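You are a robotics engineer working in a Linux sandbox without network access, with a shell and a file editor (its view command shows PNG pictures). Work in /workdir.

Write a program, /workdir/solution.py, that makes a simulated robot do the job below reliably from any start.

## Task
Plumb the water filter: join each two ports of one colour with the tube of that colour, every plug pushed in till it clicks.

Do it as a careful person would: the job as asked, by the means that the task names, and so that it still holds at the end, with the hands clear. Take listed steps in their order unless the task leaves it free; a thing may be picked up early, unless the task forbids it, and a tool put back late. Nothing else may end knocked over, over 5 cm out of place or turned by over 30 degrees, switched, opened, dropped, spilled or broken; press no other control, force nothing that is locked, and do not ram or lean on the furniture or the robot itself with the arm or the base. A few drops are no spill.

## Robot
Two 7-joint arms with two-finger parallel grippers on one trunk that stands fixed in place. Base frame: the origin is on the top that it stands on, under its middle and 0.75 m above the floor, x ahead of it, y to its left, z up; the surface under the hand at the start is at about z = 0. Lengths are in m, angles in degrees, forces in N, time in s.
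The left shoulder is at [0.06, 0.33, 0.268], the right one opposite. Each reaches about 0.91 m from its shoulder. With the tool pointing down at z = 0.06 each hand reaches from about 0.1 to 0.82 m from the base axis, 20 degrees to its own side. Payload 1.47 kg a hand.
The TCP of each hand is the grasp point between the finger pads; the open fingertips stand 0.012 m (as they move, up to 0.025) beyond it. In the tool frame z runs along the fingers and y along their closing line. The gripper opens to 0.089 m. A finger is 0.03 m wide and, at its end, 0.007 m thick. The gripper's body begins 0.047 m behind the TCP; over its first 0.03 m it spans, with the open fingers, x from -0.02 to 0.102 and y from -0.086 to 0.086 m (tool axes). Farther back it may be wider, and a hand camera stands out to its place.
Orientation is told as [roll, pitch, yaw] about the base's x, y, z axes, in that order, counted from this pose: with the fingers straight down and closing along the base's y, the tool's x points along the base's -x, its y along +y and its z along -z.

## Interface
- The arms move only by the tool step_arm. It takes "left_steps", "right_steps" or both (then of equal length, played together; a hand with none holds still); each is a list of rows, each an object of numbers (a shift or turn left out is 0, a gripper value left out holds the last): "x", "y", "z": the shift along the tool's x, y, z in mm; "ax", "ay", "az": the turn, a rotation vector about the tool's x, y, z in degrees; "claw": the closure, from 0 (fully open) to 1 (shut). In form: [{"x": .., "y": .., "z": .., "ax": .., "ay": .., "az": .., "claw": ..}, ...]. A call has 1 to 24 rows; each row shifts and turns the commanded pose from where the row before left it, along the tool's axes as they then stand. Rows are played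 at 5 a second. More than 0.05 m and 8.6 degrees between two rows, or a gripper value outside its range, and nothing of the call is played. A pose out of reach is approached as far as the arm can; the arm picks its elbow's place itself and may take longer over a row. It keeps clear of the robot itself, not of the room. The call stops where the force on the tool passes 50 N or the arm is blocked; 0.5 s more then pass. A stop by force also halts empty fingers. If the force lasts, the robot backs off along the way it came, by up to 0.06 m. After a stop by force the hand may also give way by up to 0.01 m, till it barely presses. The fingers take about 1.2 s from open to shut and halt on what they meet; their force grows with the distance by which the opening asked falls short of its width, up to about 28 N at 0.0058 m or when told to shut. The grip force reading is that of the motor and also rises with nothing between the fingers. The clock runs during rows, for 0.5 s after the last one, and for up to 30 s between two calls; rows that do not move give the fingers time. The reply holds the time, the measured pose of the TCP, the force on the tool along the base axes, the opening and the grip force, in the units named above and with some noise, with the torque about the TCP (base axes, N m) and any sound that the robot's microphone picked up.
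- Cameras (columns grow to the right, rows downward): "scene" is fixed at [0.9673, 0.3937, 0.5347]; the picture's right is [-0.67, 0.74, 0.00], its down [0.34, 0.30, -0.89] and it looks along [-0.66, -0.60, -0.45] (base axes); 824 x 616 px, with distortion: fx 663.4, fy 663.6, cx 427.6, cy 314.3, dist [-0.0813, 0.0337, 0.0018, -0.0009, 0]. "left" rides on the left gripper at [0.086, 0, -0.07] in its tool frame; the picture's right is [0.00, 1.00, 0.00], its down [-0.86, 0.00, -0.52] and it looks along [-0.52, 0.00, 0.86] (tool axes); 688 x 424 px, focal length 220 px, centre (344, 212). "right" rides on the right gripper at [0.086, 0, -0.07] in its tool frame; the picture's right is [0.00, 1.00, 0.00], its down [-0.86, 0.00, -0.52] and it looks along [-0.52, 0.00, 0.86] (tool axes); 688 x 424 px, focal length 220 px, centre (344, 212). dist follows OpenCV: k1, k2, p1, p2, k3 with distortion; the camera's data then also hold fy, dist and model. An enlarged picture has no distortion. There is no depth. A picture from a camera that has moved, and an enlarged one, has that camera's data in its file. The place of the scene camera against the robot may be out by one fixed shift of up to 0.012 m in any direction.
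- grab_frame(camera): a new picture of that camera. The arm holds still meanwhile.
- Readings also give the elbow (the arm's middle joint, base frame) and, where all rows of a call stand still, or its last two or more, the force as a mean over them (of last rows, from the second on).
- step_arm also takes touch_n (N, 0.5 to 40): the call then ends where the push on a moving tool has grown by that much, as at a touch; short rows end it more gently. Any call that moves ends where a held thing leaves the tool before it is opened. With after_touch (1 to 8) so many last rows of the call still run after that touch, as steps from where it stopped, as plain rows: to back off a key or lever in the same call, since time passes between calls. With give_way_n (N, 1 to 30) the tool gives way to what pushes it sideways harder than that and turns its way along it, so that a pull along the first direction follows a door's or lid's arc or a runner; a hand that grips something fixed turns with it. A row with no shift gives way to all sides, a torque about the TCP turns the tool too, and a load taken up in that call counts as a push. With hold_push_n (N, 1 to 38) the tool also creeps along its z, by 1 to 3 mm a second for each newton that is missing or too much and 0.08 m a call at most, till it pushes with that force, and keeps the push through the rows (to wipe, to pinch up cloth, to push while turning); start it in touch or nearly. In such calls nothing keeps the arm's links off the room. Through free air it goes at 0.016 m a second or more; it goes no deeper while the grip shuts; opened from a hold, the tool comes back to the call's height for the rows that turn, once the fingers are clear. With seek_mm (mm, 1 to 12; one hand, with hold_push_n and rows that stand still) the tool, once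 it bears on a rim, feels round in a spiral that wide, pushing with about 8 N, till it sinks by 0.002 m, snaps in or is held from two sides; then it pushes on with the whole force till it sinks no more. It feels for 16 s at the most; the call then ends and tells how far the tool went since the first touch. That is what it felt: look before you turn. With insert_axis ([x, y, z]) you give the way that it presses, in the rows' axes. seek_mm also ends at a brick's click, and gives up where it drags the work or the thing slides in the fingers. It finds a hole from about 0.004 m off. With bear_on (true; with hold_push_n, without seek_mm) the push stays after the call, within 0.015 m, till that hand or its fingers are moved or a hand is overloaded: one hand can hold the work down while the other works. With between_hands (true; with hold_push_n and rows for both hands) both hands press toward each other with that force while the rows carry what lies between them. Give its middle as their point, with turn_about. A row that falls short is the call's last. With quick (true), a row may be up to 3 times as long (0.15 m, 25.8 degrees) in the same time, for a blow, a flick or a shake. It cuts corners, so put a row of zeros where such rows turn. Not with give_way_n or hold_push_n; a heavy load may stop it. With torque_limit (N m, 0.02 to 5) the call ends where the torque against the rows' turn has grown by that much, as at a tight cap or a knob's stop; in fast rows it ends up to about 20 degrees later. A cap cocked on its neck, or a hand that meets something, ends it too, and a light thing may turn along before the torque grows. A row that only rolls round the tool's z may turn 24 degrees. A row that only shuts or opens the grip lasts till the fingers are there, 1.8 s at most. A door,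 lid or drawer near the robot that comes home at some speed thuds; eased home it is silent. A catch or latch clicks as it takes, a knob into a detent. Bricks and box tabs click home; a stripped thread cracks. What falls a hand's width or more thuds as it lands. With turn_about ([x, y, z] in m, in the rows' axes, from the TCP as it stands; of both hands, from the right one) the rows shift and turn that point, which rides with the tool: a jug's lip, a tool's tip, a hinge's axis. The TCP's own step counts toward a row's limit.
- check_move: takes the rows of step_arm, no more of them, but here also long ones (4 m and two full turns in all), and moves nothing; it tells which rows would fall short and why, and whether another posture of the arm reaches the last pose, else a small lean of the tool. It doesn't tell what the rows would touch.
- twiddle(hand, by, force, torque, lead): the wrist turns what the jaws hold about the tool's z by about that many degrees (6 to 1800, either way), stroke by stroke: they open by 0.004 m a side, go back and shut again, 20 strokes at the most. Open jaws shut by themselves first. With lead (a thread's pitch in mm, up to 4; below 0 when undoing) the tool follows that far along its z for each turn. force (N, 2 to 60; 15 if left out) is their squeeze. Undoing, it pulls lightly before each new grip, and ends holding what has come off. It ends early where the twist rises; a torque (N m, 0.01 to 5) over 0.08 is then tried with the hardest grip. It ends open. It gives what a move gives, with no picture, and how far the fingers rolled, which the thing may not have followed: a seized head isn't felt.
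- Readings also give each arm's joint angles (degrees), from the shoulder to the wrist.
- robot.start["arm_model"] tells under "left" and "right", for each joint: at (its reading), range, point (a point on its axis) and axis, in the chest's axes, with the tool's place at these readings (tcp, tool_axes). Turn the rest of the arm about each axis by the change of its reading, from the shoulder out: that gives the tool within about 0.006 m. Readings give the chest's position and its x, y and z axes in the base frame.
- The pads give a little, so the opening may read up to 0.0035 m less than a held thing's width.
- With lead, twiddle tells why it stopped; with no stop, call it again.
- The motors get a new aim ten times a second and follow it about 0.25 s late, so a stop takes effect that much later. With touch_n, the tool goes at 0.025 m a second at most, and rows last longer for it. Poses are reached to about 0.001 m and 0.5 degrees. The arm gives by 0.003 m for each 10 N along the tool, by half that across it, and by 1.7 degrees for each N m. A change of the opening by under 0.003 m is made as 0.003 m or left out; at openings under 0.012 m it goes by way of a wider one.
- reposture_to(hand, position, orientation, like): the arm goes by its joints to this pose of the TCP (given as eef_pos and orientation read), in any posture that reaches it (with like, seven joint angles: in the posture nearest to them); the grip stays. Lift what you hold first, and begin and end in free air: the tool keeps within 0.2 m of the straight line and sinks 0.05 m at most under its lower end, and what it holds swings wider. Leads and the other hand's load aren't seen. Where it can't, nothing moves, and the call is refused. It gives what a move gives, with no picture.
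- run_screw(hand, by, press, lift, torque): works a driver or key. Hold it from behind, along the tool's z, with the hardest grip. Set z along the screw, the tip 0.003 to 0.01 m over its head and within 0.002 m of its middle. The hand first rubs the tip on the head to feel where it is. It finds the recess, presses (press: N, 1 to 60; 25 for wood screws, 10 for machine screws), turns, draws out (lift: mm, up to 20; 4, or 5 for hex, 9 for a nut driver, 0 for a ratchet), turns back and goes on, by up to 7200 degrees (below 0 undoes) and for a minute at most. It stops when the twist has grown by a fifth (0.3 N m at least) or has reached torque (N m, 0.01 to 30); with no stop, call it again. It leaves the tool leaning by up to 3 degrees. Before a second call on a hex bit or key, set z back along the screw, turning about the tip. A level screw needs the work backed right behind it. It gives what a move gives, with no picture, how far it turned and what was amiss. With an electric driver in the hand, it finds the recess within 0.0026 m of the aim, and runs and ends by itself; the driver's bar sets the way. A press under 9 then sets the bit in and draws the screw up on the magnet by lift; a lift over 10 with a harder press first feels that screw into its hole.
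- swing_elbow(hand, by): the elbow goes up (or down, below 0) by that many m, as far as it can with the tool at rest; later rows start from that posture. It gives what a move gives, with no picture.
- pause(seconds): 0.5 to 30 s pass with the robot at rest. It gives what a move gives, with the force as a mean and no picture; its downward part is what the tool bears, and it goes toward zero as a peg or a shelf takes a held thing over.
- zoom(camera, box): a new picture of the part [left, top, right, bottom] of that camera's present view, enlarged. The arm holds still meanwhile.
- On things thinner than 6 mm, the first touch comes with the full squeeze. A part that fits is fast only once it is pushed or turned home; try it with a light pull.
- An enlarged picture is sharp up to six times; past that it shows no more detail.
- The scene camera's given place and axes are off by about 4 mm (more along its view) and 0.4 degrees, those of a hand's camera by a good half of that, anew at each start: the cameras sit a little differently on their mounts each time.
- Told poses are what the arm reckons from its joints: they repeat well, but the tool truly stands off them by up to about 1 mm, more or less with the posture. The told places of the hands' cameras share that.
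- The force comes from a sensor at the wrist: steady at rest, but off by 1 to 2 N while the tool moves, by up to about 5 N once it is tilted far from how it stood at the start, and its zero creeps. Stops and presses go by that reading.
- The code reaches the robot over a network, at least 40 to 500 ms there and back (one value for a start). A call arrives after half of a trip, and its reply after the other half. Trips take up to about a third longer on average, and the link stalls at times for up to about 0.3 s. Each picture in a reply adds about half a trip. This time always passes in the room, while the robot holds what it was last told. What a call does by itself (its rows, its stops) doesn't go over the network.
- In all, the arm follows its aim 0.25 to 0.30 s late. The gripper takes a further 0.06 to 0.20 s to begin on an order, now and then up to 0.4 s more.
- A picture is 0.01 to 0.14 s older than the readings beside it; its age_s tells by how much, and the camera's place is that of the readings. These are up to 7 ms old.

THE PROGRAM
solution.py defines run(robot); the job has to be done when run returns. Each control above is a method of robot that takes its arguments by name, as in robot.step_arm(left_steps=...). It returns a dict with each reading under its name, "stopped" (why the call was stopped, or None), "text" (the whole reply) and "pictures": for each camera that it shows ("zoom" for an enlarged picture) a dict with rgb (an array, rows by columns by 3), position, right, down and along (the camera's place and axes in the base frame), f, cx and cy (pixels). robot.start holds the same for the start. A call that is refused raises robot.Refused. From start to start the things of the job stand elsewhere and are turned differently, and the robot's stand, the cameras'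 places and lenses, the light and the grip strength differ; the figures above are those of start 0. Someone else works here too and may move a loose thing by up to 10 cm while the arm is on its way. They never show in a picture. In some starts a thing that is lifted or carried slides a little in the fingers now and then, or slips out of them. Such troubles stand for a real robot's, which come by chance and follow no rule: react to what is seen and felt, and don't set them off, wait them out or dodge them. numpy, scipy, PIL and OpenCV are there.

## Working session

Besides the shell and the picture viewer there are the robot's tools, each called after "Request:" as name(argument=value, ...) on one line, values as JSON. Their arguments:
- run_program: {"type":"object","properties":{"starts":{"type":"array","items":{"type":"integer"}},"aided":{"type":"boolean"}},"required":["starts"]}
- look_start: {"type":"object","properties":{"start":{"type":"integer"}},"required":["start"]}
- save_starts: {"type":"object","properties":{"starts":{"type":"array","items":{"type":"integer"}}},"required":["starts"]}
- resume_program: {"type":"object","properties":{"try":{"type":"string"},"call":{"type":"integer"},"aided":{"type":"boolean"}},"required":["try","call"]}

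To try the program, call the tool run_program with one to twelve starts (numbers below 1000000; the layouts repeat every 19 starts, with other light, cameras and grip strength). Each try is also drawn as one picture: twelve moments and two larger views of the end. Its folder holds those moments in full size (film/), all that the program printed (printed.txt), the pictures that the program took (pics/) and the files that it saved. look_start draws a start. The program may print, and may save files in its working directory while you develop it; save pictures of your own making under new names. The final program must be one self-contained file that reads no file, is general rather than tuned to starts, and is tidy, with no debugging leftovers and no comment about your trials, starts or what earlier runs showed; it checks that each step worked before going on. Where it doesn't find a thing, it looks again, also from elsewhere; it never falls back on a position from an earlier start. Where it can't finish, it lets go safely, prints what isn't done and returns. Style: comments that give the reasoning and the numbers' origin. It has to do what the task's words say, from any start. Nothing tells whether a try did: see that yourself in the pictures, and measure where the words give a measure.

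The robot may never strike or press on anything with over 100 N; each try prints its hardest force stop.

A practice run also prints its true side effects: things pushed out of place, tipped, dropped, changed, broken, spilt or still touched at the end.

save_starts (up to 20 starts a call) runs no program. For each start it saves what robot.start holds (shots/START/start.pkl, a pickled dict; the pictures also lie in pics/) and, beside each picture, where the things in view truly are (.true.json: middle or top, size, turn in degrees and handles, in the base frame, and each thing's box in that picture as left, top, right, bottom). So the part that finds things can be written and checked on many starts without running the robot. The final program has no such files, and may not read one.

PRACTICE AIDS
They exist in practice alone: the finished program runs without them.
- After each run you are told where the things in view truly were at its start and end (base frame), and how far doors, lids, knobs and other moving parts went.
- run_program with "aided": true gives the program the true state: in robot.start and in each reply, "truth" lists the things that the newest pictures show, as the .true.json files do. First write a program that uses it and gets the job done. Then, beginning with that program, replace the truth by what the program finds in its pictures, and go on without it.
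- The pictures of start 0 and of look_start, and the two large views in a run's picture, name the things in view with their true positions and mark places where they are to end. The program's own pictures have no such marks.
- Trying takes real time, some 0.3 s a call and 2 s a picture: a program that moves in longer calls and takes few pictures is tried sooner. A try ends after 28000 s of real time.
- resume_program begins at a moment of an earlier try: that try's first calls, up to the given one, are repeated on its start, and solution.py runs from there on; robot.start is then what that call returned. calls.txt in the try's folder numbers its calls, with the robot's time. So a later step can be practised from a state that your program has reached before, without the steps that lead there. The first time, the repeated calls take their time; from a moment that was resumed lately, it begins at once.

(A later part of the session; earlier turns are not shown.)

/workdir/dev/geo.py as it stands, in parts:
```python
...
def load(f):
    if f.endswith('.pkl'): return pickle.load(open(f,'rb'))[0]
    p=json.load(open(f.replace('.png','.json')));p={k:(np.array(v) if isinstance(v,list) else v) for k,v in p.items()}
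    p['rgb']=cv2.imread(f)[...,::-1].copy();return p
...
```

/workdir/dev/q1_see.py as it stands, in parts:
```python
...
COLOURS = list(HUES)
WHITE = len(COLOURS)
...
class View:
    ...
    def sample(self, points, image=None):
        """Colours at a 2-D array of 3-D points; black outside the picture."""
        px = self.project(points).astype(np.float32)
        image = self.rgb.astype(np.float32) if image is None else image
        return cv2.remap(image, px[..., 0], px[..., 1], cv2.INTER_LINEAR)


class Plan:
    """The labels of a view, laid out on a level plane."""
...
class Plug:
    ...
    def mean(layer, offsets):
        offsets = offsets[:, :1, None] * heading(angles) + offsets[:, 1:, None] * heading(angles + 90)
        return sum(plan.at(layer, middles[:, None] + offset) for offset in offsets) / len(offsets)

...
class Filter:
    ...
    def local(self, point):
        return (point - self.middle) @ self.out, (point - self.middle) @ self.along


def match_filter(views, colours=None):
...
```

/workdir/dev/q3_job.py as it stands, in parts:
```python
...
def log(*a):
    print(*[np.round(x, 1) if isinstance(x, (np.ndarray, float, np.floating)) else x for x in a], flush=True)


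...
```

Request:
run_program(starts=[5,9,14], aided=true)

```text
start 5: the program ran to its end; ended at 277 s after 240 calls; force stops 2, the hardest at 50 N; side effects: none; picture: runs/014_start5/film.png
truly, at the start (base frame, m): green tube middle [0.482, -0.238, 0.004]; green plug middle [0.371, -0.238, 0.007], turned 74.0 degrees; green plug middle [0.387, -0.18, 0.007], turned 74.0 degrees; red tube middle [0.474, -0.081, 0.004]; red plug middle [0.372, -0.122, 0.007], turned 96.0 degrees; red plug middle [0.366, -0.062, 0.007], turned 96.0 degrees; orange tube middle [0.516, 0.049, 0.004]; orange plug middle [0.419, -0.001, 0.007], turned 102.0 degrees; orange plug middle [0.406, 0.058, 0.007], turned 102.0 degrees; blue tube middle [0.475, 0.17, 0.004]; blue plug middle [0.367, 0.15, 0.007], turned 85.0 degrees; blue plug middle [0.372, 0.21, 0.007], turned 85.0 degrees; yellow tube middle [0.501, 0.285, 0.004]; yellow plug middle [0.399, 0.245, 0.007], turned 96.0 degrees; yellow plug middle [0.393, 0.305, 0.007], turned 96.0 degrees; purple tube middle [0.53, 0.455, 0.004]
truly, at the end (base frame, m): green tube middle [0.419, -0.058, 0.023]; green plug middle [0.29, -0.095, 0.042], turned 86.0 degrees; green plug middle [0.388, 0.077, 0.008], turned 27.0 degrees; red tube middle [0.474, -0.081, 0.004]; red plug middle [0.372, -0.122, 0.007], turned 96.0 degrees; red plug middle [0.366, -0.062, 0.007], turned 96.0 degrees; orange tube middle [0.519, 0.049, 0.004]; orange plug middle [0.419, -0.001, 0.007], turned 102.0 degrees; orange plug middle [0.412, 0.055, 0.007], turned 105.0 degrees; blue tube middle [0.398, 0.189, 0.03]; blue plug middle [0.303, 0.079, 0.042], turned 88.0 degrees; blue plug middle [0.32, 0.309, 0.042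], turned 83.0 degrees; yellow tube middle [0.501, 0.284, 0.004]; yellow plug middle [0.399, 0.245, 0.007], turned 96.0 degrees; yellow plug middle [0.394, 0.294, 0.007], turned 101.0 degrees; purple tube middle [0.424, 0.244, 0.037]
!! stopped in row 3 (left hand): the force on the tool passed its limit at 50 N (the readi
!! stopped in row 4 (left hand): the force on the tool passed its limit at 50 N (the readi
!! stopped in row 2 (left hand): the held thing left the tool; the commanded pose is now t
   STOP stopped in row 2 (left hand): the held thing left the tool; the commanded pose is now the measured one
!! stopped in row 2 (left hand): the held thing left the tool; the commanded pose is now the measured one

start 9: the program ran to its end; ended at 352 s after 298 calls; force stops 2, the hardest at 50 N; side effects: none; picture: runs/014_start9/film.png
truly, at the start (base frame, m): green tube middle [0.559, -0.425, 0.004]; green plug middle [0.45, -0.436, 0.007], turned 80.0 degrees; green plug middle [0.46, -0.377, 0.007], turned 80.0 degrees; red tube middle [0.5, -0.292, 0.004]; red plug middle [0.4, -0.338, 0.007], turned 99.0 degrees; red plug middle [0.391, -0.279, 0.007], turned 99.0 degrees; orange tube middle [0.502, -0.193, 0.004]; orange plug middle [0.393, -0.207, 0.007], turned 81.0 degrees; orange plug middle [0.402, -0.148, 0.007], turned 81.0 degrees; blue tube middle [0.516, -0.062, 0.004]; blue plug middle [0.413, -0.102, 0.007], turned 96.0 degrees; blue plug middle [0.407, -0.043, 0.007], turned 96.0 degrees; yellow tube middle [0.544, 0.037, 0.004]; yellow plug middle [0.436, 0.019, 0.007], turned 83.0 degrees; yellow plug middle [0.443, 0.079, 0.007], turned 83.0 degrees; purple tube middle [0.511, 0.194, 0.004]
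truly, at the end (base frame, m): green tube middle [0.389, -0.109, 0.036]; green plug middle [0.294, -0.22, 0.042], turned 89.0 degrees; green plug middle [0.307, 0.011, 0.042], turned 86.0 degrees; red tube middle [0.5, -0.292, 0.004]; red plug middle [0.4, -0.338, 0.007], turned 99.0 degrees; red plug middle [0.391, -0.279, 0.007], turned 99.0 degrees; orange tube middle [0.502, -0.193, 0.004]; orange plug middle [0.393, -0.207, 0.007], turned 81.0 degrees; orange plug middle [0.402, -0.148, 0.007], turned 81.0 degrees; blue tube middle [0.398, 0.064, 0.033]; blue plug middle [0.304, -0.046, 0.042], turned 88.0 degrees; blue plug middle [0.317, 0.184, 0.042], turned 84.0 degrees; yellow tube middle [0.544, 0.037, 0.004]; yellow plug middle [0.436, 0.019, 0.007], turned 83.0 degrees; yellow plug middle [0.443, 0.079, 0.007], turned 84.0 degrees; purple tube middle [0.42, 0.179, 0.027]
!! stopped in row 4 (left hand): the force on the tool passed its limit at 50 N (the readi
!! stopped in row 3 (left hand): the force on the tool passed its limit at 50 N (the readi
   STOP stopped in row 3 (left hand): the force on the tool passed its limit at 50 N (the readings are from after the stop); the commanded pose is now
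!! stopped in row 3 (left hand): the force on the tool passed its limit at 50 N (the readings are from after the stop); the commanded pose is now the

start 14: the program ran to its end; ended at 361 s after 304 calls; force stops 1, the hardest at 50 N; side effects: none; picture: runs/014_start14/film.png
truly, at the start (base frame, m): green tube middle [0.547, -0.215, 0.004]; green plug middle [0.446, -0.259, 0.007], turned 98.0 degrees; green plug middle [0.438, -0.199, 0.007], turned 98.0 degrees; red tube middle [0.532, -0.082, 0.004]; red plug middle [0.431, -0.128, 0.007], turned 99.0 degrees; red plug middle [0.422, -0.068, 0.007], turned 99.0 degrees; orange tube middle [0.484, 0.033, 0.004]; orange plug middle [0.376, 0.012, 0.007], turned 85.0 degrees; orange plug middle [0.381, 0.071, 0.007], turned 86.0 degrees; blue tube middle [0.523, 0.189, 0.005]; blue plug middle [0.417, 0.212, 0.007], turned -88.0 degrees; blue plug middle [0.417, 0.172, 0.007], turned -97.0 degrees; yellow tube middle [0.471, 0.321, 0.004]; yellow plug middle [0.396, 0.24, 0.007], turned 122.0 degrees; yellow plug middle [0.365, 0.292, 0.007], turned 122.0 degrees; purple tube middle [0.461, 0.476, 0.004]
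truly, at the end (base frame, m): green tube middle [0.447, -0.036, 0.019]; green plug middle [0.318, -0.077, 0.042], turned 93.0 degrees; green plug middle [0.408, 0.093, 0.009], turned 33.0 degrees; red tube middle [0.532, -0.082, 0.004]; red plug middle [0.431, -0.128, 0.007], turned 99.0 degrees; red plug middle [0.422, -0.068, 0.007], turned 99.0 degrees; orange tube middle [0.484, 0.033, 0.004]; orange plug middle [0.376, 0.012, 0.007], turned 85.0 degrees; orange plug middle [0.381, 0.071, 0.007], turned 85.0 degrees; blue tube middle [0.392, 0.217, 0.038]; blue plug middle [0.298, 0.328, 0.042], turned -89.0 degrees; blue plug middle [0.31, 0.098, 0.042], turned -85.0 degrees; yellow tube middle [0.471, 0.321, 0.004]; yellow plug middle [0.396, 0.24, 0.007], turned 122.0 degrees; yellow plug middle [0.365, 0.292, 0.007], turned 122.0 degrees; purple tube middle [0.402, 0.333, 0.03]
!! no click
       24.1 [18.8  0.9  2.3] pos [-27.2   2.    1.7] aim [-37.7   3.6  -4.8] T [ -8. -45.  24.] 
!! no click
```

```bash
cd /workdir; grep -v "filter \|survey\|fix\|cal " runs/014_start9/log.txt | cut -c1-200 | head -120
```

```text
oyygorbgrpbp
   close p d108 s227 a17 q0.95 z 7.2 pitch 1.6 seen [95.6 78.1]
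   down True [-0.2  0.3 -0. ] z 25.8 [0.2 0.  0.3]
   gap 15.1 held [-4.8  0.4 18.9] [-0.1  0.1  0.5]
   TRUE z0.125 ['tube [[245, 268, 71], [237, 312, 42], [105, 290, 15], [124, 232, 106]]']
   TRUE z0.2 ['tube [[247, 264, 143], [243, 305, 102], [131, 295, 32], [124, 233, 181]]']
   TRUE z0.25 ['tube [[250, 258, 180], [253, 287, 137], [163, 297, 42], [124, 233, 231]]']
   TRUE z0.3 ['tube [[249, 254, 226], [254, 282, 181], [175, 297, 78], [125, 232, 280]]']
   TRUE above ['tube [[213, 328, 184], [71, 322, 280], [71, 322, 280], [199, 304, 230]]']
   TRUE above+2s ['tube [[210, 335, 182], [136, 374, 82], [71, 322, 280], [198, 308, 226]]']
   TRUE down0.2 ['tube [[221, 346, 117], [126, 383, 36], [71, 322, 180], [206, 309, 151]]']
   TRUE down0.15 ['tube [[218, 343, 70], [103, 398, 21], [71, 322, 130], [198, 305, 100]]']
   TRUE down0.11 ['tube [[212, 352, 26], [92, 403, 12], [71, 322, 89], [198, 305, 57]]']
   TRUE swept ['tube [[208, 238, 12], [110, 325, 9], [71, 202, 90], [193, 190, 44]]']
   carried [ 0.3 -0.1 -0.3] 14.8
   in hand [-4.  -1.3 19.4] tip moved [ 0.9  1.2 -0.6] match 93 gap 14.8
       -1.6 [2.2 0.  1.3] pos [-1.  -0.4  0.7] aim [-2.  -0.5  0.3] T [-1.  4. -2.] 
       -1.5 [4.2 0.7 1.4] pos [-1.1 -0.4  0.8] aim [-3.5 -0.5  0.7] T [ 0. -2. -3.] 
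       0.8 [ 3.3 -0.5  2. ] pos [-3.4 -0.4  1.5] aim [-5.  -0.4  1. ] T [-7.  6.  3.] 
       1.5 [ 3.6 -1.1  1.4] pos [-4.1 -0.5  1.7] aim [-6.5 -0.5  1.5] T [-8.  1.  4.] 
       2.3 [ 5.5  0.2 -1.2] pos [-5.  -0.5  1.8] aim [-8.  -0.8  1.9] T [ -6. -12.  -1.] 
       5.3 [3.4 0.1 1.7] pos [-7.9 -0.6  1.5] aim [-9.5 -0.7  1.6] T [-2.  6. -2.] 
       5.9 [ 5.8  0.2 -1.1] pos [-8.6 -0.4  1.5] aim [-11.   -0.7   2. ] T [-4. -9. -1.] 
       6.1 [6.3 0.6 0.3] pos [-8.8 -0.4  1.5] aim [-12.5  -0.6   1.7] T [-5. -4. -2.] 
       7.0 [ 8.9  0.9 -1. ] pos [-9.8 -0.6  1.9] aim [-14.   -0.5   1.8] T [ -3. -11.  -4.] 
       7.2 [ 9.8 -1.1 -2.3] pos [-10.   -0.4   2. ] aim [-15.5  -0.3   1.5] T [ -5. -19.   2.] 
       7.8 [12.2  1.7 -0.8] pos [-10.6  -0.3   2.3] aim [-17.   -0.5   0.9] T [ -1. -22.  -7.] 
       8.3 [14.5 -0.4 -2.4] pos [-11.2  -0.5   2.2] aim [-18.5  -0.1   0.7] T [ -6. -30.   0.] 
       11.9 [11.1 -0.7  1.2] pos [-14.7  -0.5   2. ] aim [-20.   -0.2   0.1] T [ -3. -10.   1.] click
   TRUE inserted ['tube [[191, 224, 3], [101, 319, 7], [34, 201, 41], [160, 176, 16]]']
   close p d89 s334 a-49 q0.94 z 5.5 pitch -0.1 seen [95.9 89.5]
   down True [0.6 0.1 2.4] z 26.3 [0.4 0.  0.3]
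   gap 14.5 held [-5.2  0.6 21.3] [0.3 0.  0.3]
   carried [ 0.4  0.  -0.3] 14.8
   in hand [-4.8 -0.7 21.5] tip moved [ 0.4  0.7 -0.2] match 94 gap 14.5
       -0.6 [-0.1  0.  -0. ] pos [-1.  -0.1 -0.3] aim [-1.1  0.2  0.2] T [-2.  6. -1.] 
       1.1 [0.8 0.3 0.5] pos [-2.7  0.   0. ] aim [-2.6  0.2  0.2] T [-1.  7. -2.] 
       2.5 [1.5 0.4 1.7] pos [-4.1  0.   0.3] aim [-4.1  0.3  0.4] T [-3.  8. -2.] 
       3.3 [ 3.1 -2.  -0.1] pos [-5.   0.1  0.8] aim [-5.6  0.4  0.8] T [-5.  0.  5.] 
       4.3 [ 4.4  0.2 -1. ] pos [-6.  -0.1  0.8] aim [-7.1 -0.1  0.8] T [ 0. -8. -3.] 
       4.8 [ 6.   0.4 -1.9] pos [-6.6  0.1  0.9] aim [-8.6 -0.1  0.5] T [  2. -10.  -3.] 
       7.6 [3.4 0.1 1.4] pos [-9.3 -0.   0.5] aim [-10.1   0.    0.1] T [ 0.  9. -3.] 
       8.5 [ 5.3  0.3 -1. ] pos [-10.2   0.    0.7] aim [-11.6   0.1   0.4] T [-3. -4. -2.] 
       8.6 [6.4 0.8 0.3] pos [-10.4   0.1   0.8] aim [-13.1   0.1   0.2] T [ 0.  0. -4.] 
       9.2 [ 9.   1.2 -1.5] pos [-11.1   0.    1. ] aim [-14.6   0.3   0.2] T [ -2. -13.  -5.] 
       9.7 [10.8 -1.2 -3.3] pos [-11.7   0.    1.2] aim [-16.1   0.6  -0.1] T [-10. -23.   4.] 
       10.1 [12.3  1.3 -2.1] pos [-12.1  -0.1   1.2] aim [-17.6   0.3  -1. ] T [ -2. -19.  -6.] 
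       10.3 [13.6 -0.4 -0.8] pos [-12.4   0.2   1.4] aim [-19.1   0.6  -1.5] T [ -1. -20.   0.] 
       10.7 [15.8 -0.5 -1.8] pos [-12.8   0.2   1.5] aim [-20.6   0.5  -1.7] T [ -1. -26.   0.] 
       14.7 [10.6  1.7  3.1] pos [-16.6   0.1   1. ] aim [-22.1   0.4  -2.1] T [ 6. -3. -7.] click
   TRUE both ['tube [[157, 290, 20], [31, 318, 42], [32, 203, 41], [159, 231, 22]]']
   close b d113 s41 a10 q0.95 z 4.8 pitch -0.3 seen [97.6 78.2]
   down True [0.4 0.2 3. ] z 26.2 [0.  0.3 0.9]
   gap 15.1 held [-5.1  0.2 21.8] [0.1 0.3 0.7]
   TRUE z0.3 ['tube [[269, 58, 185], [269, 77, 211], [132, 44, 280], [132, 44, 280]]', 'plug d196 s1 z52 yaw177.0 tilt26', 'plug d105 s40 z280 yaw97.0 tilt90']
   TRUE above ['tube [[218, 142, 201], [196, 157, 229], [72, 141, 280], [161, 66, 85]]', 'plug d154 s57 z60 yaw177.0 tilt28', 'plug d44 s141 z280 yaw87.0 tilt90']
   TRUE above+2s ['tube [[212, 128, 189], [210, 151, 220], [72, 140, 280], [139, 86, 82]]', 'plug d128 s81 z57 yaw165.0 tilt27', 'plug d45 s141 z280 yaw87.0 tilt90']
   TRUE down0.2 ['tube [[220, 116, 122], [219, 144, 146], [72, 140, 180], [123, 76, 36]]', 'plug d105 s72 z17 yaw134.0 tilt45', 'plug d45 s141 z180 yaw87.0 tilt90']
   TRUE down0.15 ['tube [[221, 119, 76], [218, 145, 93], [72, 141, 129], [100, 66, 22]]', 'plug d76 s59 z11 yaw120.0 tilt67', 'plug d44 s141 z129 yaw87.0 tilt90']
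   TRUE down0.11 ['tube [[219, 115, 37], [218, 143, 51], [72, 141, 89], [90, 60, 13]]', 'plug d65 s53 z9 yaw110.0 tilt80', 'plug d45 s141 z89 yaw87.0 tilt90']
   TRUE swept ['tube [[218, 228, 29], [209, 261, 46], [73, 261, 90], [110, 135, 13]]', 'plug d91 s118 z8 yaw133.0 tilt81', 'plug d45 s261 z90 yaw87.0 tilt90']
   carried [0.2 0.2 0.1] 14.8
   in hand [-5.1 -1.  21.8] tip moved [0.1 1.  0. ] match 94 gap 14.8
       -0.8 [ 0.2 -0.  -0. ] pos [-0.8 -1.  -0.1] aim [-1.1 -0.5  0.5] T [-2.  9.  0.] 
       1.1 [0.1 0.1 0. ] pos [-2.7 -0.9 -0.1] aim [-2.6 -0.5  0.5] T [-2.  7.  0.] 
       1.8 [ 0.9 -0.3  0.4] pos [-3.4 -1.1  0. ] aim [-4.1 -0.5  0.5] T [-1.  6.  1.] 
       3.2 [ 1.9 -1.2  1.4] pos [-4.8 -1.3  0.6] aim [-5.6 -0.6  0.6] T [-2.  9.  4.] 
       4.0 [ 3.8 -2.9 -0.2] pos [-5.7 -1.2  0.6] aim [-7.1 -0.9  1. ] T [-7. -7. 10.] 
       5.6 [ 5.5 -1.  -1.1] pos [-7.3 -1.2  0.7] aim [-8.6 -1.6  0.9] T [-5. -9.  4.] 
       6.0 [ 6.5 -0.2  0.3] pos [-7.7 -1.2  0.7] aim [-10.1  -1.8   0.6] T [-3. -5.  1.] 
       8.6 [ 3.9 -0.4  1.6] pos [-10.2  -1.5   0.5] aim [-11.6  -1.9   0.7] T [-4.  8.  2.] 
       9.5 [ 6.6  1.9 -1. ] pos [-11.3  -1.5   0.7] aim [-13.1  -2.    1.1] T [  0. -10.  -6.] 
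       9.6 [7.  0.7 0.3] pos [-11.3  -1.4   0.7] aim [-14.6  -1.5   0.9] T [-2. -4. -1.] 
       10.0 [ 9.6  1.  -1. ] pos [-11.9  -1.3   1. ] aim [-16.1  -1.3   0.9] T [ -1. -12.  -3.] 
       10.9 [11.8  1.3 -2.4] pos [-12.9  -1.4   1. ] aim [-17.6  -1.1   0.7] T [  0. -23.  -4.] 
       11.2 [13.3 -0.6 -1.7] pos [-13.2  -1.3   1.1] aim [-19.1  -0.8   0.1] T [ -7. -27.   2.] 
       11.4 [16.3  1.8 -3. ] pos [-13.6  -1.1   1.3] aim [-20.6  -0.9  -0.4] T [  1. -33.  -6.] 
       11.6 [17.6  0.1 -2. ] pos [-13.8  -1.    1.4] aim [-22.1  -0.5  -1.1] T [ -3. -32.   0.] 
       16.6 [10.1 -0.5  3.5] pos [-18.4  -1.4   0.9] aim [-23.6  -0.4  -1.6] T [-1. -1.  3.] click
   TRUE inserted ['tube [[193, 250, 19], [171, 281, 23], [31, 259, 42], [109, 134, 13]]', 'plug d93 s115 z8 yaw138.0 tilt79', 'plug d3 s259 z42 yaw86.0 tilt89']
   close b d98 s121 a50 q0.93 z 8.2 pitch 11.3 seen [96.3 77.1]
   down True [-0.  -0.2 -0.7] z 26.9 [0.4 0.2 0.9]
   gap 14.8 held [-4.6  0.1 18.3] [ 0.4 -0.4  0.6]
   carried [0.1 0.6 0.3] 14.8
   in hand [-4.1 -1.  18.6] tip moved [ 0.5  1.  -0.3] match 94 gap 14.8
       -0.5 [ 0.5 -0.1 -0.3] pos [-0.9 -0.1  0.3] aim [-0.9 -0.6 -0.5] T [2. 0. 6.] 
       0.1 [ 3.1 -0.1 -1.2] pos [-1.6 -0.6  0. ] aim [-2.4 -0.6 -0.6] T [-2. -3.  5.] 
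       2.0 [ 3.1 -0.8 -1.7] pos [-3.5 -0.6 -0.1] aim [-3.9 -0.6 -0.8] T [ 0. -8.  8.] 
       2.4 [ 3.5 -0.2 -0. ] pos [-3.9 -0.6 -0.2] aim [-5.4 -0.8 -1.3] T [ 1. -1.  5.] 
       2.9 [ 4.8 -0.1  0.2] pos [-4.4 -0.7 -0.3] aim [-6.9 -0.9 -1.3] T [ 1. -2.  6.] 
       3.9 [ 6.4 -0.5 -0.2] pos [-5.4 -0.7 -0.2] aim [-8.4 -0.9 -1.2] T [ 2. -5.  7.] 
       6.7 [ 4.  -0.4  0.6] pos [-8.2 -0.7 -0.3] aim [-9.9 -1.  -1.3] T [3. 3. 6.] 
       7.3 [ 6.5 -1.2 -2. ] pos [-8.9 -0.4 -0.2] aim [-11.4  -1.1  -1.1] T [ -2. -11.   8.] 
       7.5 [ 7.8  0.9 -0.2] pos [-9.1 -0.5 -0.2] aim [-12.9  -1.4  -1.6] T [ 3. -9.  2.] 
       7.9 [ 9.2  0.7 -0.8] pos [-9.5 -0.6 -0.2] aim [-14.4  -1.2  -1.7] T [  3. -13.   2.] 
       8.4 [11.  -1.5 -2.7] pos [-10.   -0.4   0. ] aim [-15.9  -1.   -1.9] T [ -1. -20.   9.] 
       8.4 [12.1  0.5 -0.8] pos [-10.1  -0.6  -0.1] aim [-17.4  -1.4  -2.5] T [  0. -14.   2.] 
       8.8 [13.5  0.3 -1.2] pos [-10.5  -0.5  -0.1] aim [-18.9  -1.3  -2.7] T [  1. -19.   3.] 
       9.4 [14.7  0.7  0.1] pos [-11.1  -0.6   0. ] aim [-20.4  -1.2  -3. ] T [  2. -19.   3.] 
       13.4 [12.1  1.   1.1] pos [-15.   -0.8  -0.2] aim [-21.9  -1.   -3. ] T [  0. -12.  -2.] click
   STOP stopped in row 4 (left hand): the force on the tool passed its limit at 50 N (the readings are from after the stop); the commanded pose is now the measured one
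!! stopped in row 4 (left hand): the force on the tool passed its limit at 50 N (the readings are from after the stop); the commanded pose is now the measured one
   close g d182 s-354 a-6 q0.97 z 6.4 pitch 0.3 seen [96.4 75. ]
   down True [0.6 0.3 2. ] z 26.9 [-0.1  0.1  0.3]
   gap 14.8 held [-5.5  0.3 21. ] [0.3 0.3 0.2]
   TRUE z0.3 ['tube [[337, -364, 182], [198, -356, 280], [198, -356, 280], [332, -383, 215]]', 'plug d172 s-354 z280 yaw80.0 tilt90', 'plug d260 s-310 z48 yaw-3.0 tilt26']
   TRUE above ['tube [[215, -24, 189], [71, -26, 279], [71, -26, 279], [211, -44, 223]]', 'plug d44 s-26 z280 yaw86.0 tilt91', 'plug d138 s-8 z46 yaw9.0 tilt21']
   TRUE above+2s ['tube [[212, -17, 185], [71, -26, 279], [71, -26, 279], [208, -38, 218]]', 'plug d44 s-27 z280 yaw86.0 tilt91', 'plug d128 s27 z52 yaw7.0 tilt27']
   TRUE down0.2 ['tube [[224, -6, 123], [127, 35, 36], [71, -26, 180], [219, -35, 148]]', 'plug d45 s-27 z180 yaw86.0 tilt90', 'plug d109 s41 z17 yaw37.0 tilt45']
   TRUE down0.15 ['tube [[223, -10, 73], [103, 48, 21], [71, -26, 129], [210, -39, 95]]', 'plug d45 s-26 z130 yaw86.0 tilt90', 'plug d79 s58 z11 yaw50.0 tilt68']
   TRUE down0.11 ['tube [[216, 0, 30], [93, 55, 12], [71, -26, 90], [209, -38, 52]]', 'plug d44 s-27 z90 yaw86.0 tilt90', 'plug d68 s65 z8 yaw61.0 tilt82']
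   TRUE swept ['tube [[211, -114, 14], [110, -20, 9], [71, -146, 89], [204, -151, 37]]', 'plug d44 s-147 z90 yaw86.0 tilt90', 'plug d90 s-1 z8 yaw40.0 tilt87']
   carried [ 0.   0.  -0.6] 14.8
   in hand [-5.8  0.5 20.8] tip moved [-0.3 -0.4  0.2] match 94 gap 14.8
       -1.2 [ 0.1 -0.2  0. ] pos [-1.1  0.1  0.2] aim [-1.8  0.1  0.5] T [ 4. -3. -1.] 
       0.5 [ 1.2 -0.5  0.4] pos [-2.8  0.   0.2] aim [-3.3  0.1  0.5] T [ 2. -1.  1.] 
       0.8 [ 2.6 -1.   0.8] pos [-3.2  0.   0.6] aim [-4.8 -0.1  0.7] T [ 3. -3.  2.] 
       1.5 [ 4.8 -2.   1. ] pos [-3.9 -0.1  1. ] aim [-6.3 -0.3  0.9] T [-1. -5.  4.] 
       3.8 [ 4.3  0.6 -1. ] pos [-6.3 -0.6  1.2] aim [-7.8 -0.8  1.1] T [  4. -13.  -3.] 
       4.7 [ 5.6 -1.9  0.5] pos [-7.2 -0.5  1.1] aim [-9.3 -0.6  0.9] T [ -2. -10.   6.] 
```

View /workdir/runs/014_start9/film.png

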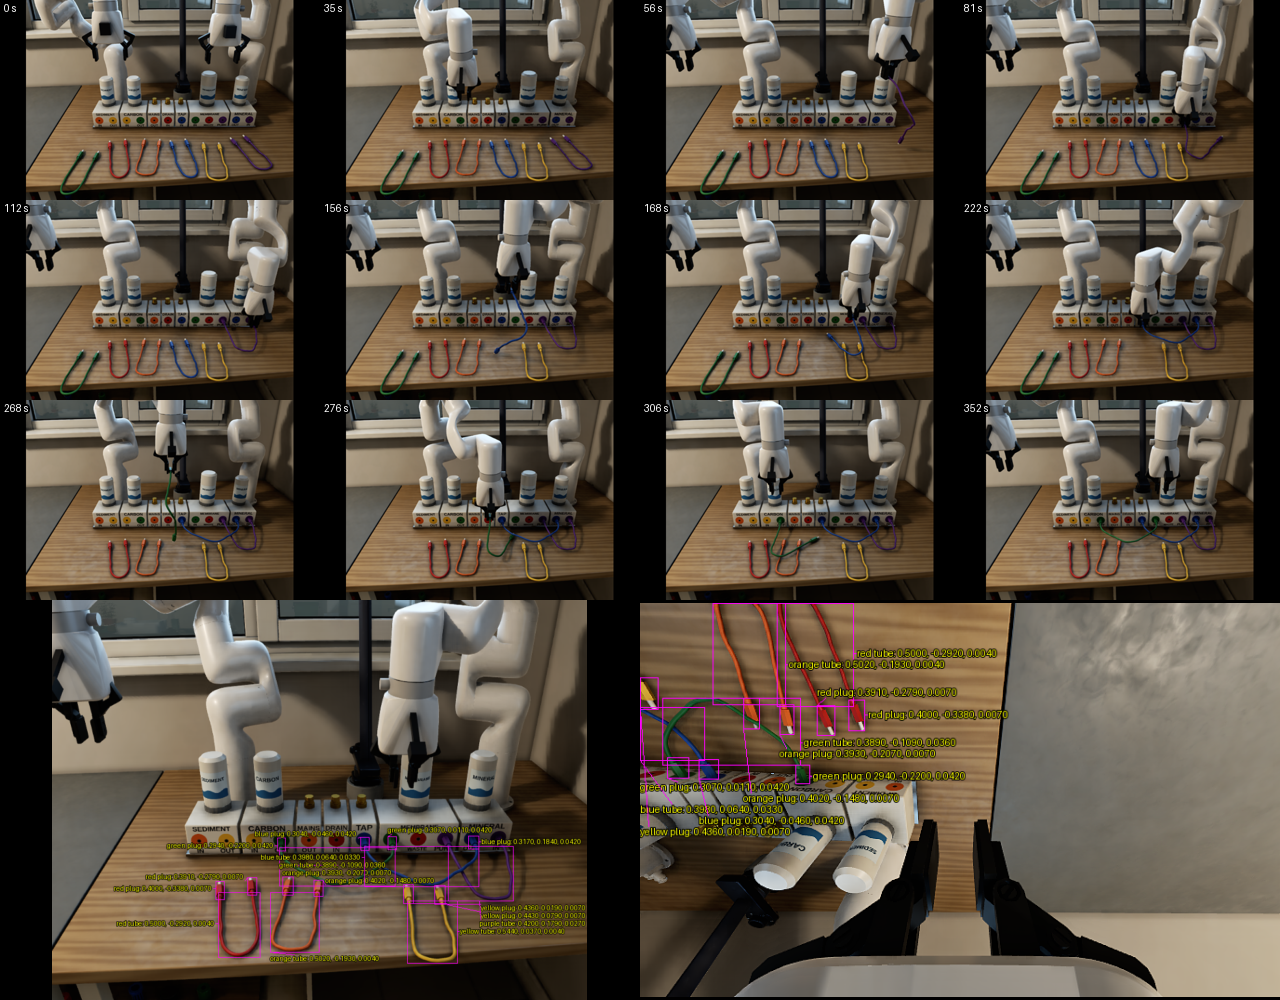

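```bash
cd /workdir; for s in 5 9 14; do echo == $s; grep -B2 "click\|STOP" runs/014_start$s/log.txt | grep -v "^--" | awk '{print substr($0,1,60) ($0 ~ /click/ ? " CLICK":"")}' | grep -v "TRUE" | paste -sd'|' | sed 's/  */ /g; s/pos[^|]*CLICK/CLICK/g; s/pos[^|]*//g'; grep "inserted" runs/014_start$s/log.txt | cut -c1-200; done; grep -n -i "stop\|limit" runs/014_start9/calls.txt | cut -c1-200 | tail; head -3 runs/014_start9/calls.txt | cut -c1-300
```

```text
== 5
 10.7 [17.8 0.7 -1.2] | 11.2 [19.3 0.8 0.1] | 14.8 [14.7 -3.1 1.8] CLICK| STOP stopped in row 3 (left hand): the force on the tool | 10.2 [12.5 -2.1 -0.4] | 10.6 [14.4 0.9 -0.9] | 14.7 [9.5 1. 1.7] CLICK| 9.9 [12.1 -0.3 -2.8] | 10.6 [13.6 0.4 -1.3] | 14.9 [10.8 0.5 0. ] CLICK| STOP stopped in row 4 (left hand): the force on the tool | 10.4 [12. -2.2 -0.2] | 11.2 [14.7 -0.3 -1.8] | 14.7 [ 9. -0.1 2.5] CLICK| down True [-0.8 -0.2 6.5] z 36.1 [ 0. -0.1 0.5]| gap 6.8 held [-6.4 -0.3 27.8] [-1.1 1. 5.9]| STOP stopped in row 2 (left hand): the held thing left th
   TRUE inserted ['tube [[191, 237, 10], [173, 276, 16], [32, 262, 41], [101, 135, 7]]', 'plug d82 s115 z7 yaw133.0 tilt89', 'plug d5 s262 z42 yaw86.0 tilt92']
   TRUE inserted ['tube [[188, -97, 16], [100, 7, 13], [34, -146, 42], [176, -140, 20]]', 'plug d6 s-147 z42 yaw86.0 tilt90', 'plug d84 s29 z8 yaw32.0 tilt80']
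== 9
 7.8 [12.2 1.7 -0.8] | 8.3 [14.5 -0.4 -2.4] | 11.9 [11.1 -0.7 1.2] CLICK| 10.3 [13.6 -0.4 -0.8] | 10.7 [15.8 -0.5 -1.8] | 14.7 [10.6 1.7 3.1] CLICK| 11.4 [16.3 1.8 -3. ] | 11.6 [17.6 0.1 -2. ] | 16.6 [10.1 -0.5 3.5] CLICK| 8.8 [13.5 0.3 -1.2] | 9.4 [14.7 0.7 0.1] | 13.4 [12.1 1. 1.1] CLICK| STOP stopped in row 4 (left hand): the force on the tool | 9.9 [13.5 -1.3 -2. ] | 10.3 [14.9 -2.4 -0.4] | 14.5 [9.6 2.3 0.7] CLICK| 9.7 [14. -1.4 -2.4] | 10.0 [15.4 0.8 -0.5] | 13.9 [10.5 0.9 1.4] CLICK| STOP stopped in row 3 (left hand): the force on the tool 
   TRUE inserted ['tube [[191, 224, 3], [101, 319, 7], [34, 201, 41], [160, 176, 16]]']
   TRUE inserted ['tube [[193, 250, 19], [171, 281, 23], [31, 259, 42], [109, 134, 13]]', 'plug d93 s115 z8 yaw138.0 tilt79', 'plug d3 s259 z42 yaw86.0 tilt89']
   TRUE inserted ['tube [[194, -129, 13], [105, -25, 10], [32, -146, 42], [173, -167, 20]]', 'plug d6 s-146 z42 yaw86.0 tilt90', 'plug d86 s-5 z8 yaw39.0 tilt85']
== 14
 9.2 [13. -0.3 -2.4] | 9.6 [14.3 0.7 -1. ] | 13.5 [11. -0.5 0.7] CLICK| 9.7 [13.5 0.1 -1. ] | 9.9 [15.4 0.5 -2.3] | 14.5 [ 9.8 -1.5 2.9] CLICK| 8.6 [12.9 1.4 -2. ] | 8.9 [14.2 -1. -0.8] | 13.1 [11.7 -0.9 0.2] CLICK| 8.8 [13.6 1.5 -1.3] | 9.4 [15.6 -0.1 -2.8] | 13.5 [9.8 0.6 1.6] CLICK| 9.9 [13.3 -0.5 -1.1] | 10.4 [14.9 -0.4 -0.3] | 14.4 [10.2 -0.1 2.1] CLICK| close g d89 s21 a-51 q0.96 z 8.9 pitch 5.9 seen [95.9 87.| down True [ 0.2 -0.2 10.1] z 38.0 [-0.6 0.9 1.2]| STOP stopped in row 1 (left hand): the force on the tool | 17.9 [26.5 1.6 0.4] | 24.1 [18.8 0.9 2.3] |!! no click CLICK
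   TRUE inserted ['tube [[192, 223, 9], [105, 320, 9], [33, 203, 42], [160, 176, 21]]']
   TRUE inserted ['tube [[193, 251, 10], [173, 282, 20], [34, 260, 42], [99, 143, 7]]', 'plug d6 s261 z42 yaw-90.0 tilt90', 'plug d81 s123 z7 yaw-41.0 tilt90']
   TRUE inserted ['tube [[187, -101, 8], [101, 6, 11], [32, -145, 42], [174, -143, 15]]', 'plug d6 s-145 z42 yaw90.0 tilt90', 'plug d85 s27 z8 yaw38.0 tilt84']
1 6.7 s step_arm
2 6.8 s zoom
3 7.0 s zoom
```

```bash
cd /workdir; cat > /tmp/a.py <<'E'
import re,numpy as np
num=lambda s:[float(x) for x in re.findall(r'-?\d+\.?\d*',s)]
for s in (5,9,14):
    rows=[]
    for l in open(f'runs/014_start{s}/log.txt'):
        if 'close' in l: close=l.strip()[6:62]
        if 'down' in l and 'TRUE' not in l: down=num(l)[3]
        if ' held' in l and 'gap' in l: h0=num(l)[:4]
        if 'in hand' in l: h=num(l); rows=[]
        if ' pos ' in l:
            rows.append(num(l))
            if 'click' in l:
                R=np.array(rows); a0=R[0,7:10]; mid=R[(R[:,0]>5)&(R[:,1]<8)]
                e=(mid[:,4:7]+mid[:,1:4]/4).mean(0)-a0
                print(s,close,'| tcp',down,'held0',h0,'meas',h[:3],'err y,z',np.round(e[1:],1),'clickdepth',R[-1,0])
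E
python3 /tmp/a.py; grep -h "cal \|fix" runs/014_start*/log.txt; ls runs/009_start0; python3 -c "
import pickle;d=pickle.load(open('/workdir/runs/009_start0/d0.pkl','rb'));print(type(d),len(d))" 
```

```text
5 p d130 s348 a30 q0.89 z 7.6 pitch 3.6 seen [75.4 75.7] | tcp 25.7 held0 [14.8, -4.8, 0.0, 18.0] meas [-5.2, 0.3, 17.8] err y,z [0.  0.2] clickdepth 14.8
5 b d71 s164 a-1 q0.96 z 6.7 pitch 2.4 seen [95.3 90.7] | tcp 25.8 held0 [14.8, -5.4, 0.1, 19.2] meas [-5.5, 0.5, 19.2] err y,z [-0.1 -0.3] clickdepth 14.7
5 b d88 s120 a47 q0.96 z 7.5 pitch 2.8 seen [94.5 82.5] | tcp 25.7 held0 [14.8, -4.6, 0.4, 18.3] meas [-4.6, 0.3, 18.3] err y,z [-0.   0.5] clickdepth 14.9
5 g d104 s-282 a-11 q0.96 z 5.8 pitch 0.5 seen [94.5 89.7] | tcp 26.0 held0 [14.8, -5.2, -1.4, 20.6] meas [-5.4, -2.1, 20.5] err y,z [ 0.  -0.2] clickdepth 14.7
9 p d108 s227 a17 q0.95 z 7.2 pitch 1.6 seen [95.6 78.1] | tcp 25.8 held0 [15.1, -4.8, 0.4, 18.9] meas [-4.0, -1.3, 19.4] err y,z [0.1 1.3] clickdepth 11.9
9 p d89 s334 a-49 q0.94 z 5.5 pitch -0.1 seen [95.9 89.5] | tcp 26.3 held0 [14.5, -5.2, 0.6, 21.3] meas [-4.8, -0.7, 21.5] err y,z [-0.1  0.5] clickdepth 14.7
9 b d113 s41 a10 q0.95 z 4.8 pitch -0.3 seen [97.6 78.2] | tcp 26.2 held0 [15.1, -5.1, 0.2, 21.8] meas [-5.1, -1.0, 21.8] err y,z [-0.8  0.2] clickdepth 16.6
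9 b d98 s121 a50 q0.93 z 8.2 pitch 11.3 seen [96.3 77.1] | tcp 26.9 held0 [14.8, -4.6, 0.1, 18.3] meas [-4.1, -1.0, 18.6] err y,z [0.  0.1] clickdepth 13.4
9 g d182 s-354 a-6 q0.97 z 6.4 pitch 0.3 seen [96.4 75. ] | tcp 26.9 held0 [14.8, -5.5, 0.3, 21.0] meas [-5.8, 0.5, 20.8] err y,z [-0.8  0.7] clickdepth 14.5
9 g d92 s-11 a-47 q0.97 z 7.3 pitch 4.8 seen [95.2 90.5] | tcp 25.5 held0 [14.8, -4.5, 0.3, 18.0] meas [-3.5, -1.0, 18.6] err y,z [-0.1  0.5] clickdepth 13.9
14 p d56 s351 a20 q0.95 z 6.9 pitch -0.1 seen [92.1 87.4] | tcp 26.3 held0 [14.8, -5.1, 0.4, 19.8] meas [-5.0, 0.0, 19.9] err y,z [0.2 0.8] clickdepth 13.5
14 p d92 s335 a-49 q0.97 z 7.5 pitch 2.4 seen [96.9 89.1] | tcp 25.7 held0 [14.4, -4.8, 0.8, 18.3] meas [-5.0, 0.2, 18.3] err y,z [0.1 0.4] clickdepth 14.5
14 b d104 s148 a2 q0.95 z 8.5 pitch -2.1 seen [97.7 72.5] | tcp 26.8 held0 [14.8, -5.1, -0.5, 19.2] meas [-5.0, -0.2, 19.3] err y,z [0.1 1.4] clickdepth 13.1
14 b d86 s129 a49 q0.95 z 8.0 pitch 0.7 seen [95.9 69. ] | tcp 26.3 held0 [14.4, -4.9, 0.2, 18.6] meas [-4.8, 0.3, 18.7] err y,z [-0.2  0.7] clickdepth 13.5
14 g d129 s-323 a7 q0.96 z 5.7 pitch 0.2 seen [97.  85.4] | tcp 26.1 held0 [14.8, -5.8, -0.3, 20.8] meas [-5.7, 0.2, 20.9] err y,z [-0.6  0.3] clickdepth 14.4
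left fix [0.00216, -0.00142, -0.00033, -0.00301, 0.00261, 0.00017] bal [0.994, 1.009, 0.99]
cal [12, 6, 7, 7] rms um 89.6 [323.8  63.1  41.4] 0.1
right fix [9e-05, -0.00162, 0.00246, 0.00308, -0.00304, 0.00112] bal [1.013, 1.007, 0.974]
cal [12, 6, 7, 8] rms um 170.6 [325.3  63.   40.7] -0.1
left fix [0.00069, -0.00294, -0.00302, -0.00047, -0.00011, 0.00722] bal [0.948, 1.01, 1.085]
cal [11, 6, 7, 5] rms um 124.7 [296.4  49.1  41.6] -4.5
right fix [0.00239, -0.00136, -0.00547, 0.00353, 0.00619, 0.00136] bal [0.949, 1.01, 1.091]
cal [11, 7, 6, 6] rms um 133.3 [296.6  51.   41. ] -4.5
left fix [-0.00137, 0.0001, 0.00543, 0.00099, -0.00278, 0.00342] bal [0.963, 1.008, 1.058]
cal [12, 7, 5, 6] rms um 228.4 [299.2 -75.3  40.1] -3.8
right fix [0.00321, -0.00019, 0.0005, -1e-05, -0.00185, 0.00241] bal [0.981, 0.989, 1.054]
cal [12, 7, 7, 7] rms um 182.6 [300.5 -76.3  41.3] -3.8
calls.txt
d000_left_over.pkl
d001_left_over2.pkl
d002_right_over.pkl
d003_right_over2.pkl
d004_right_cal.pkl
d005_right_cal.pkl
d006_right_cal.pkl
d007_right_cal.pkl
d008_right_close.pkl
d009_right_close.pkl
d010_right_close.pkl
d011_right_close.pkl
d012_right_close.pkl
d013_right_close.pkl
d014_left_cal.pkl
d015_left_cal.pkl
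d016_left_cal.pkl
d017_left_cal.pkl
d018_left_close.pkl
d019_left_close.pkl
d020_left_close.pkl
film
film.png
pics
printed.txt
solution.pyTraceback (most recent call last):
  File "<string>", line 2, in <module>
    import pickle;d=pickle.load(open('/workdir/runs/009_start0/d0.pkl','rb'));print(type(d),len(d))
                                ~~~~^^^^^^^^^^^^^^^^^^^^^^^^^^^^^^^^^^^^^^^^
FileNotFoundError: [Errno 2] No such file or directory: '/workdir/runs/009_start0/d0.pkl'
```

```bash
cd /workdir; cat dev/t3.py | head -40; python3 - <<'E'
import pickle
for f in ('d000_left_over','d001_left_over2','d002_right_over','d003_right_over2'):
    d=pickle.load(open(f'/workdir/runs/009_start0/{f}.pkl','rb'));p=d[0];print(len(d),p['position'],p['f'],p['along'],p['rgb'].shape)
E
ls runs/014_start9/pics/*.png | head -70 | xargs -n1 basename | paste -sd' '
```

```text
exec(open('p1_core.py').read())
import pickle,glob,json
import matplotlib; matplotlib.use('Agg'); import matplotlib.pyplot as plt
000_left.png 000_right.png 000_scene.png 003_zoom.png 004_zoom.png 006_left.png 009_left.png 011_left.png 014_left.png 019_right.png 021_right.png 024_right.png 026_right.png 031_zoom.png 032_zoom.png 036_zoom.png 038_zoom.png 045_scene.png 047_scene.png 049_scene.png 051_scene.png 053_scene.png 055_scene.png 057_scene.png 059_scene.png 061_scene.png 063_scene.png 065_left.png 067_left.png 068_zoom.png 090_scene.png 092_zoom.png 093_zoom.png 097_zoom.png 099_zoom.png 106_left.png 109_left.png 110_zoom.png 133_scene.png 135_zoom.png 136_zoom.png 139_zoom.png 141_zoom.png 152_scene.png 154_scene.png 156_scene.png 158_scene.png 160_scene.png 162_scene.png 164_scene.png 166_left.png 168_left.png 169_zoom.png 192_scene.png 194_zoom.png 195_zoom.png 198_zoom.png 200_zoom.png 207_left.png 209_left.png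 210_zoom.png 234_zoom.png 235_zoom.png 239_zoom.png 241_zoom.png 251_scene.png 253_scene.png 255_scene.png 257_scene.png 259_scene.pngTraceback (most recent call last):
  File "<stdin>", line 3, in <module>
KeyError: 0
```

```bash
cd /workdir; python3 - <<'E'
import pickle
for f in ('d000_left_over','d001_left_over2','d002_right_over','d003_right_over2'):
    d=pickle.load(open(f'/workdir/runs/009_start0/{f}.pkl','rb'));print(list(d)); p=d.get('picture',d.get('pic',d)); print(p['position'],p['f'],p['along'],p['rgb'].shape)
E
cat dev/v1.py | head -20
```

```text
['pic', 'state', 'truth', 'hand']
[0.4968 0.0755 0.3744] 219.7 [-0.3589 -0.0104 -0.9333] (424, 688, 3)
['pic', 'state', 'truth', 'hand']
[0.4967 0.0754 0.3744] 379.8 [-0.3589 -0.0102 -0.9333] (424, 688, 3)
['pic', 'state', 'truth', 'hand']
[ 0.5144 -0.4255  0.3739] 219.7 [-0.3635 -0.0113 -0.9316] (424, 688, 3)
['pic', 'state', 'truth', 'hand']
[ 0.5144 -0.4255  0.3739] 379.8 [-0.3634 -0.0113 -0.9316] (424, 688, 3)
import pickle,sys,cv2,numpy as np
out=sys.argv[1];cols=int(sys.argv[2]);sc=float(sys.argv[3])
ims=[cv2.resize(pickle.load(open(f,'rb'))['pic']['rgb'],None,fx=sc,fy=sc,interpolation=cv2.INTER_AREA) for f in sys.argv[4:]]
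h=max(i.shape[0] for i in ims);w=max(i.shape[1] for i in ims)
M=np.zeros((h*((len(ims)+cols-1)//cols),w*cols,3),np.uint8)
for k,i in enumerate(ims): M[h*(k//cols):h*(k//cols)+i.shape[0],w*(k%cols):w*(k%cols)+i.shape[1]]=i
cv2.imwrite(out,M[...,::-1])
```

```bash
cd /workdir/dev; cat > t6.py <<'E'
from q1_see import *
import pickle,glob,sys,time
def crossings(plan):
    masks = plan.layers[:WHITE] > 0.4
    disc = cv2.getStructuringElement(cv2.MORPH_ELLIPSE, (int(0.02 / plan.cell) | 1,) * 2)
    out={}
    for colour, mask in enumerate(masks):
        count, pieces, stats, _ = cv2.connectedComponentsWithStats(mask.astype(np.uint8))
        large = [i for i in range(1, count) if stats[i, cv2.CC_STAT_AREA] * plan.cell ** 2 > 30e-6]
        gaps = sum(cv2.dilate((pieces == i).astype(np.uint8), disc) for i in large) > 1 if large else np.zeros_like(mask)
        for other in range(WHITE):
            n=(gaps & masks[other]).sum()
            if other != colour and n>8: out[COLOURS[other][0]+'>'+COLOURS[colour][0]]=int(n)
        out[COLOURS[colour][0]]=len(large)
    return out
PAL=np.array([(255,0,0),(255,140,0),(255,255,0),(0,200,0),(0,80,255),(200,0,255),(255,255,255)],float)
ims=[]
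for s in map(int,sys.argv[2:]):
    st=pickle.load(open(f'../shots/{s}/start.pkl','rb')); u=match_filter([View(st['pictures']['scene'])])
    row=[]
    for f in ('d003_right_over2','d001_left_over2'):
        v=View(pickle.load(open(f'../runs/009_start{s}/{f}.pkl','rb'))['pic'])
        plan=Plan([v],0.004,v.origin-[.22,.36,0],v.origin+[.14,.36,0])
        out,along=u.local(plan.points); plan.layers[:,(out<0.015)&(abs(along)<0.37)]=0
        t=time.time();c=crossings(plan);print(s,f[5:9],c,round(time.time()-t,2))
        row.append(np.hstack([v.sample(plan.points),np.einsum('kij,kc->ijc',(plan.layers[:6]>0.4)*1.0,PAL[:6])]))
    im=np.hstack([r[:360,:720] for r in row]).clip(0,255).astype(np.uint8).copy(); im2=np.hstack([r[:360,-720:] for r in row]).clip(0,255).astype(np.uint8)
    im=np.where(im2.any(-1,keepdims=True),im2,im).copy()
    cv2.putText(im,str(s),(5,25),0,1,(255,255,255),2); ims.append(im)
cv2.imwrite(sys.argv[1],np.vstack(ims)[...,::-1])
E
python3 t6.py /tmp/m104.png 0 1 2 7 10; python3 t6.py /tmp/m105.png 11 13 16 17 18;python3 t6.py /tmp/m106.png 6 14
```

```text
0 righ {'r': 1, 'r>o': 2628, 'y>o': 46, 'g>o': 150, 'o': 5, 'r>y': 134, 'o>y': 26, 'g>y': 38, 'y': 3, 'r>g': 165, 'o>g': 34, 'y>g': 20, 'g': 3, 'b': 0, 'p': 0} 0.03
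0 left {'r': 0, 'o': 1, 'y': 2, 'g': 0, 'b': 2, 'p': 1} 0.02
1 righ {'r': 1, 'r>o': 2412, 'o': 3, 'g>y': 1478, 'y': 10, 'g': 1, 'r>b': 23, 'o>b': 115, 'p>b': 9, 'b': 2, 'p': 0} 0.03
1 left {'r': 0, 'o': 1, 'p>y': 104, 'y': 2, 'g': 0, 'b': 2, 'r>p': 9, 'y>p': 374, 'p': 4} 0.02
2 righ {'o>r': 20, 'y>r': 12, 'g>r': 115, 'r': 2, 'r>o': 2293, 'y>o': 15, 'g>o': 136, 'o': 9, 'y': 1, 'g': 1, 'b': 2, 'p': 0} 0.03
2 left {'r': 0, 'r>o': 11, 'b>o': 129, 'p>o': 11, 'o': 2, 'y': 1, 'g': 0, 'b': 1, 'p': 1} 0.01
7 righ {'r': 1, 'r>o': 2261, 'o': 7, 'y': 2, 'g': 1, 'r>b': 44, 'o>b': 255, 'p>b': 12, 'b': 5, 'p': 0} 0.03
7 left {'r': 0, 'o': 1, 'y': 1, 'g': 0, 'r>b': 13, 'o>b': 195, 'b': 4, 'p': 1} 0.02
10 righ {'r': 1, 'r>o': 2093, 'o': 5, 'y': 2, 'g': 1, 'y>b': 237, 'b': 4, 'p': 0} 0.02
10 left {'r': 0, 'o': 2, 'y': 1, 'g': 0, 'y>b': 214, 'b': 3, 'p': 1} 0.02
11 righ {'g>r': 29, 'r': 2, 'r>o': 2281, 'y>o': 44, 'g>o': 200, 'o': 5, 'g>y': 307, 'y': 2, 'r>g': 88, 'o>g': 32, 'g': 3, 'b': 1, 'p': 0} 0.02
11 left {'r': 0, 'o': 2, 'y': 1, 'g': 0, 'b': 1, 'p': 1} 0.01
13 righ {'r': 1, 'r>o': 2300, 'b>o': 163, 'p>o': 18, 'o': 5, 'g>y': 405, 'y': 5, 'g': 1, 'b': 1, 'p': 0} 0.02
13 left {'r': 1, 'r>o': 9, 'b>o': 125, 'p>o': 18, 'o': 2, 'y': 1, 'g': 0, 'o>b': 56, 'b': 3, 'p': 2} 0.02
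16 righ {'o>r': 12, 'y>r': 11, 'g>r': 117, 'r': 2, 'r>o': 2468, 'y>o': 38, 'g>o': 245, 'b>o': 149, 'p>o': 13, 'o': 8, 'g>y': 311, 'y': 5, 'r>g': 74, 'o>g': 30, 'g': 2, 'r>b': 9, 'o>b': 104, 'b': 2, 'p': 0} 0.03
16 left {'r': 0, 'o': 0, 'y': 1, 'g': 0, 'b': 2, 'p': 1} 0.01
17 righ {'r': 1, 'r>o': 1947, 'o': 3, 'g>y': 609, 'y': 5, 'g': 2, 'b': 1, 'p': 0} 0.02
17 left {'r': 0, 'o': 1, 'y': 1, 'g': 0, 'b': 1, 'p': 1} 0.01
18 righ {'o>r': 159, 'r': 3, 'r>o': 2478, 'o': 4, 'g>y': 378, 'y': 4, 'g': 2, 'o>b': 113, 'b': 3, 'p': 1} 0.03
18 left {'r': 2, 'r>o': 33, 'b>o': 263, 'p>o': 44, 'o': 3, 'y': 1, 'g': 0, 'b': 2, 'p': 2} 0.02
6 righ {'r': 1, 'r>o': 2370, 'o': 5, 'g>y': 100, 'y': 3, 'g': 1, 'b': 2, 'p': 0} 0.02
6 left {'r': 0, 'o': 1, 'y': 1, 'g': 0, 'b': 1, 'p': 1} 0.01
14 righ {'r': 1, 'r>o': 1969, 'o': 5, 'g>y': 412, 'y': 3, 'g': 1, 'b': 0, 'p': 0} 0.03
14 left {'r': 0, 'o': 1, 'y': 1, 'g': 0, 'b': 1, 'p': 1} 0.01
```

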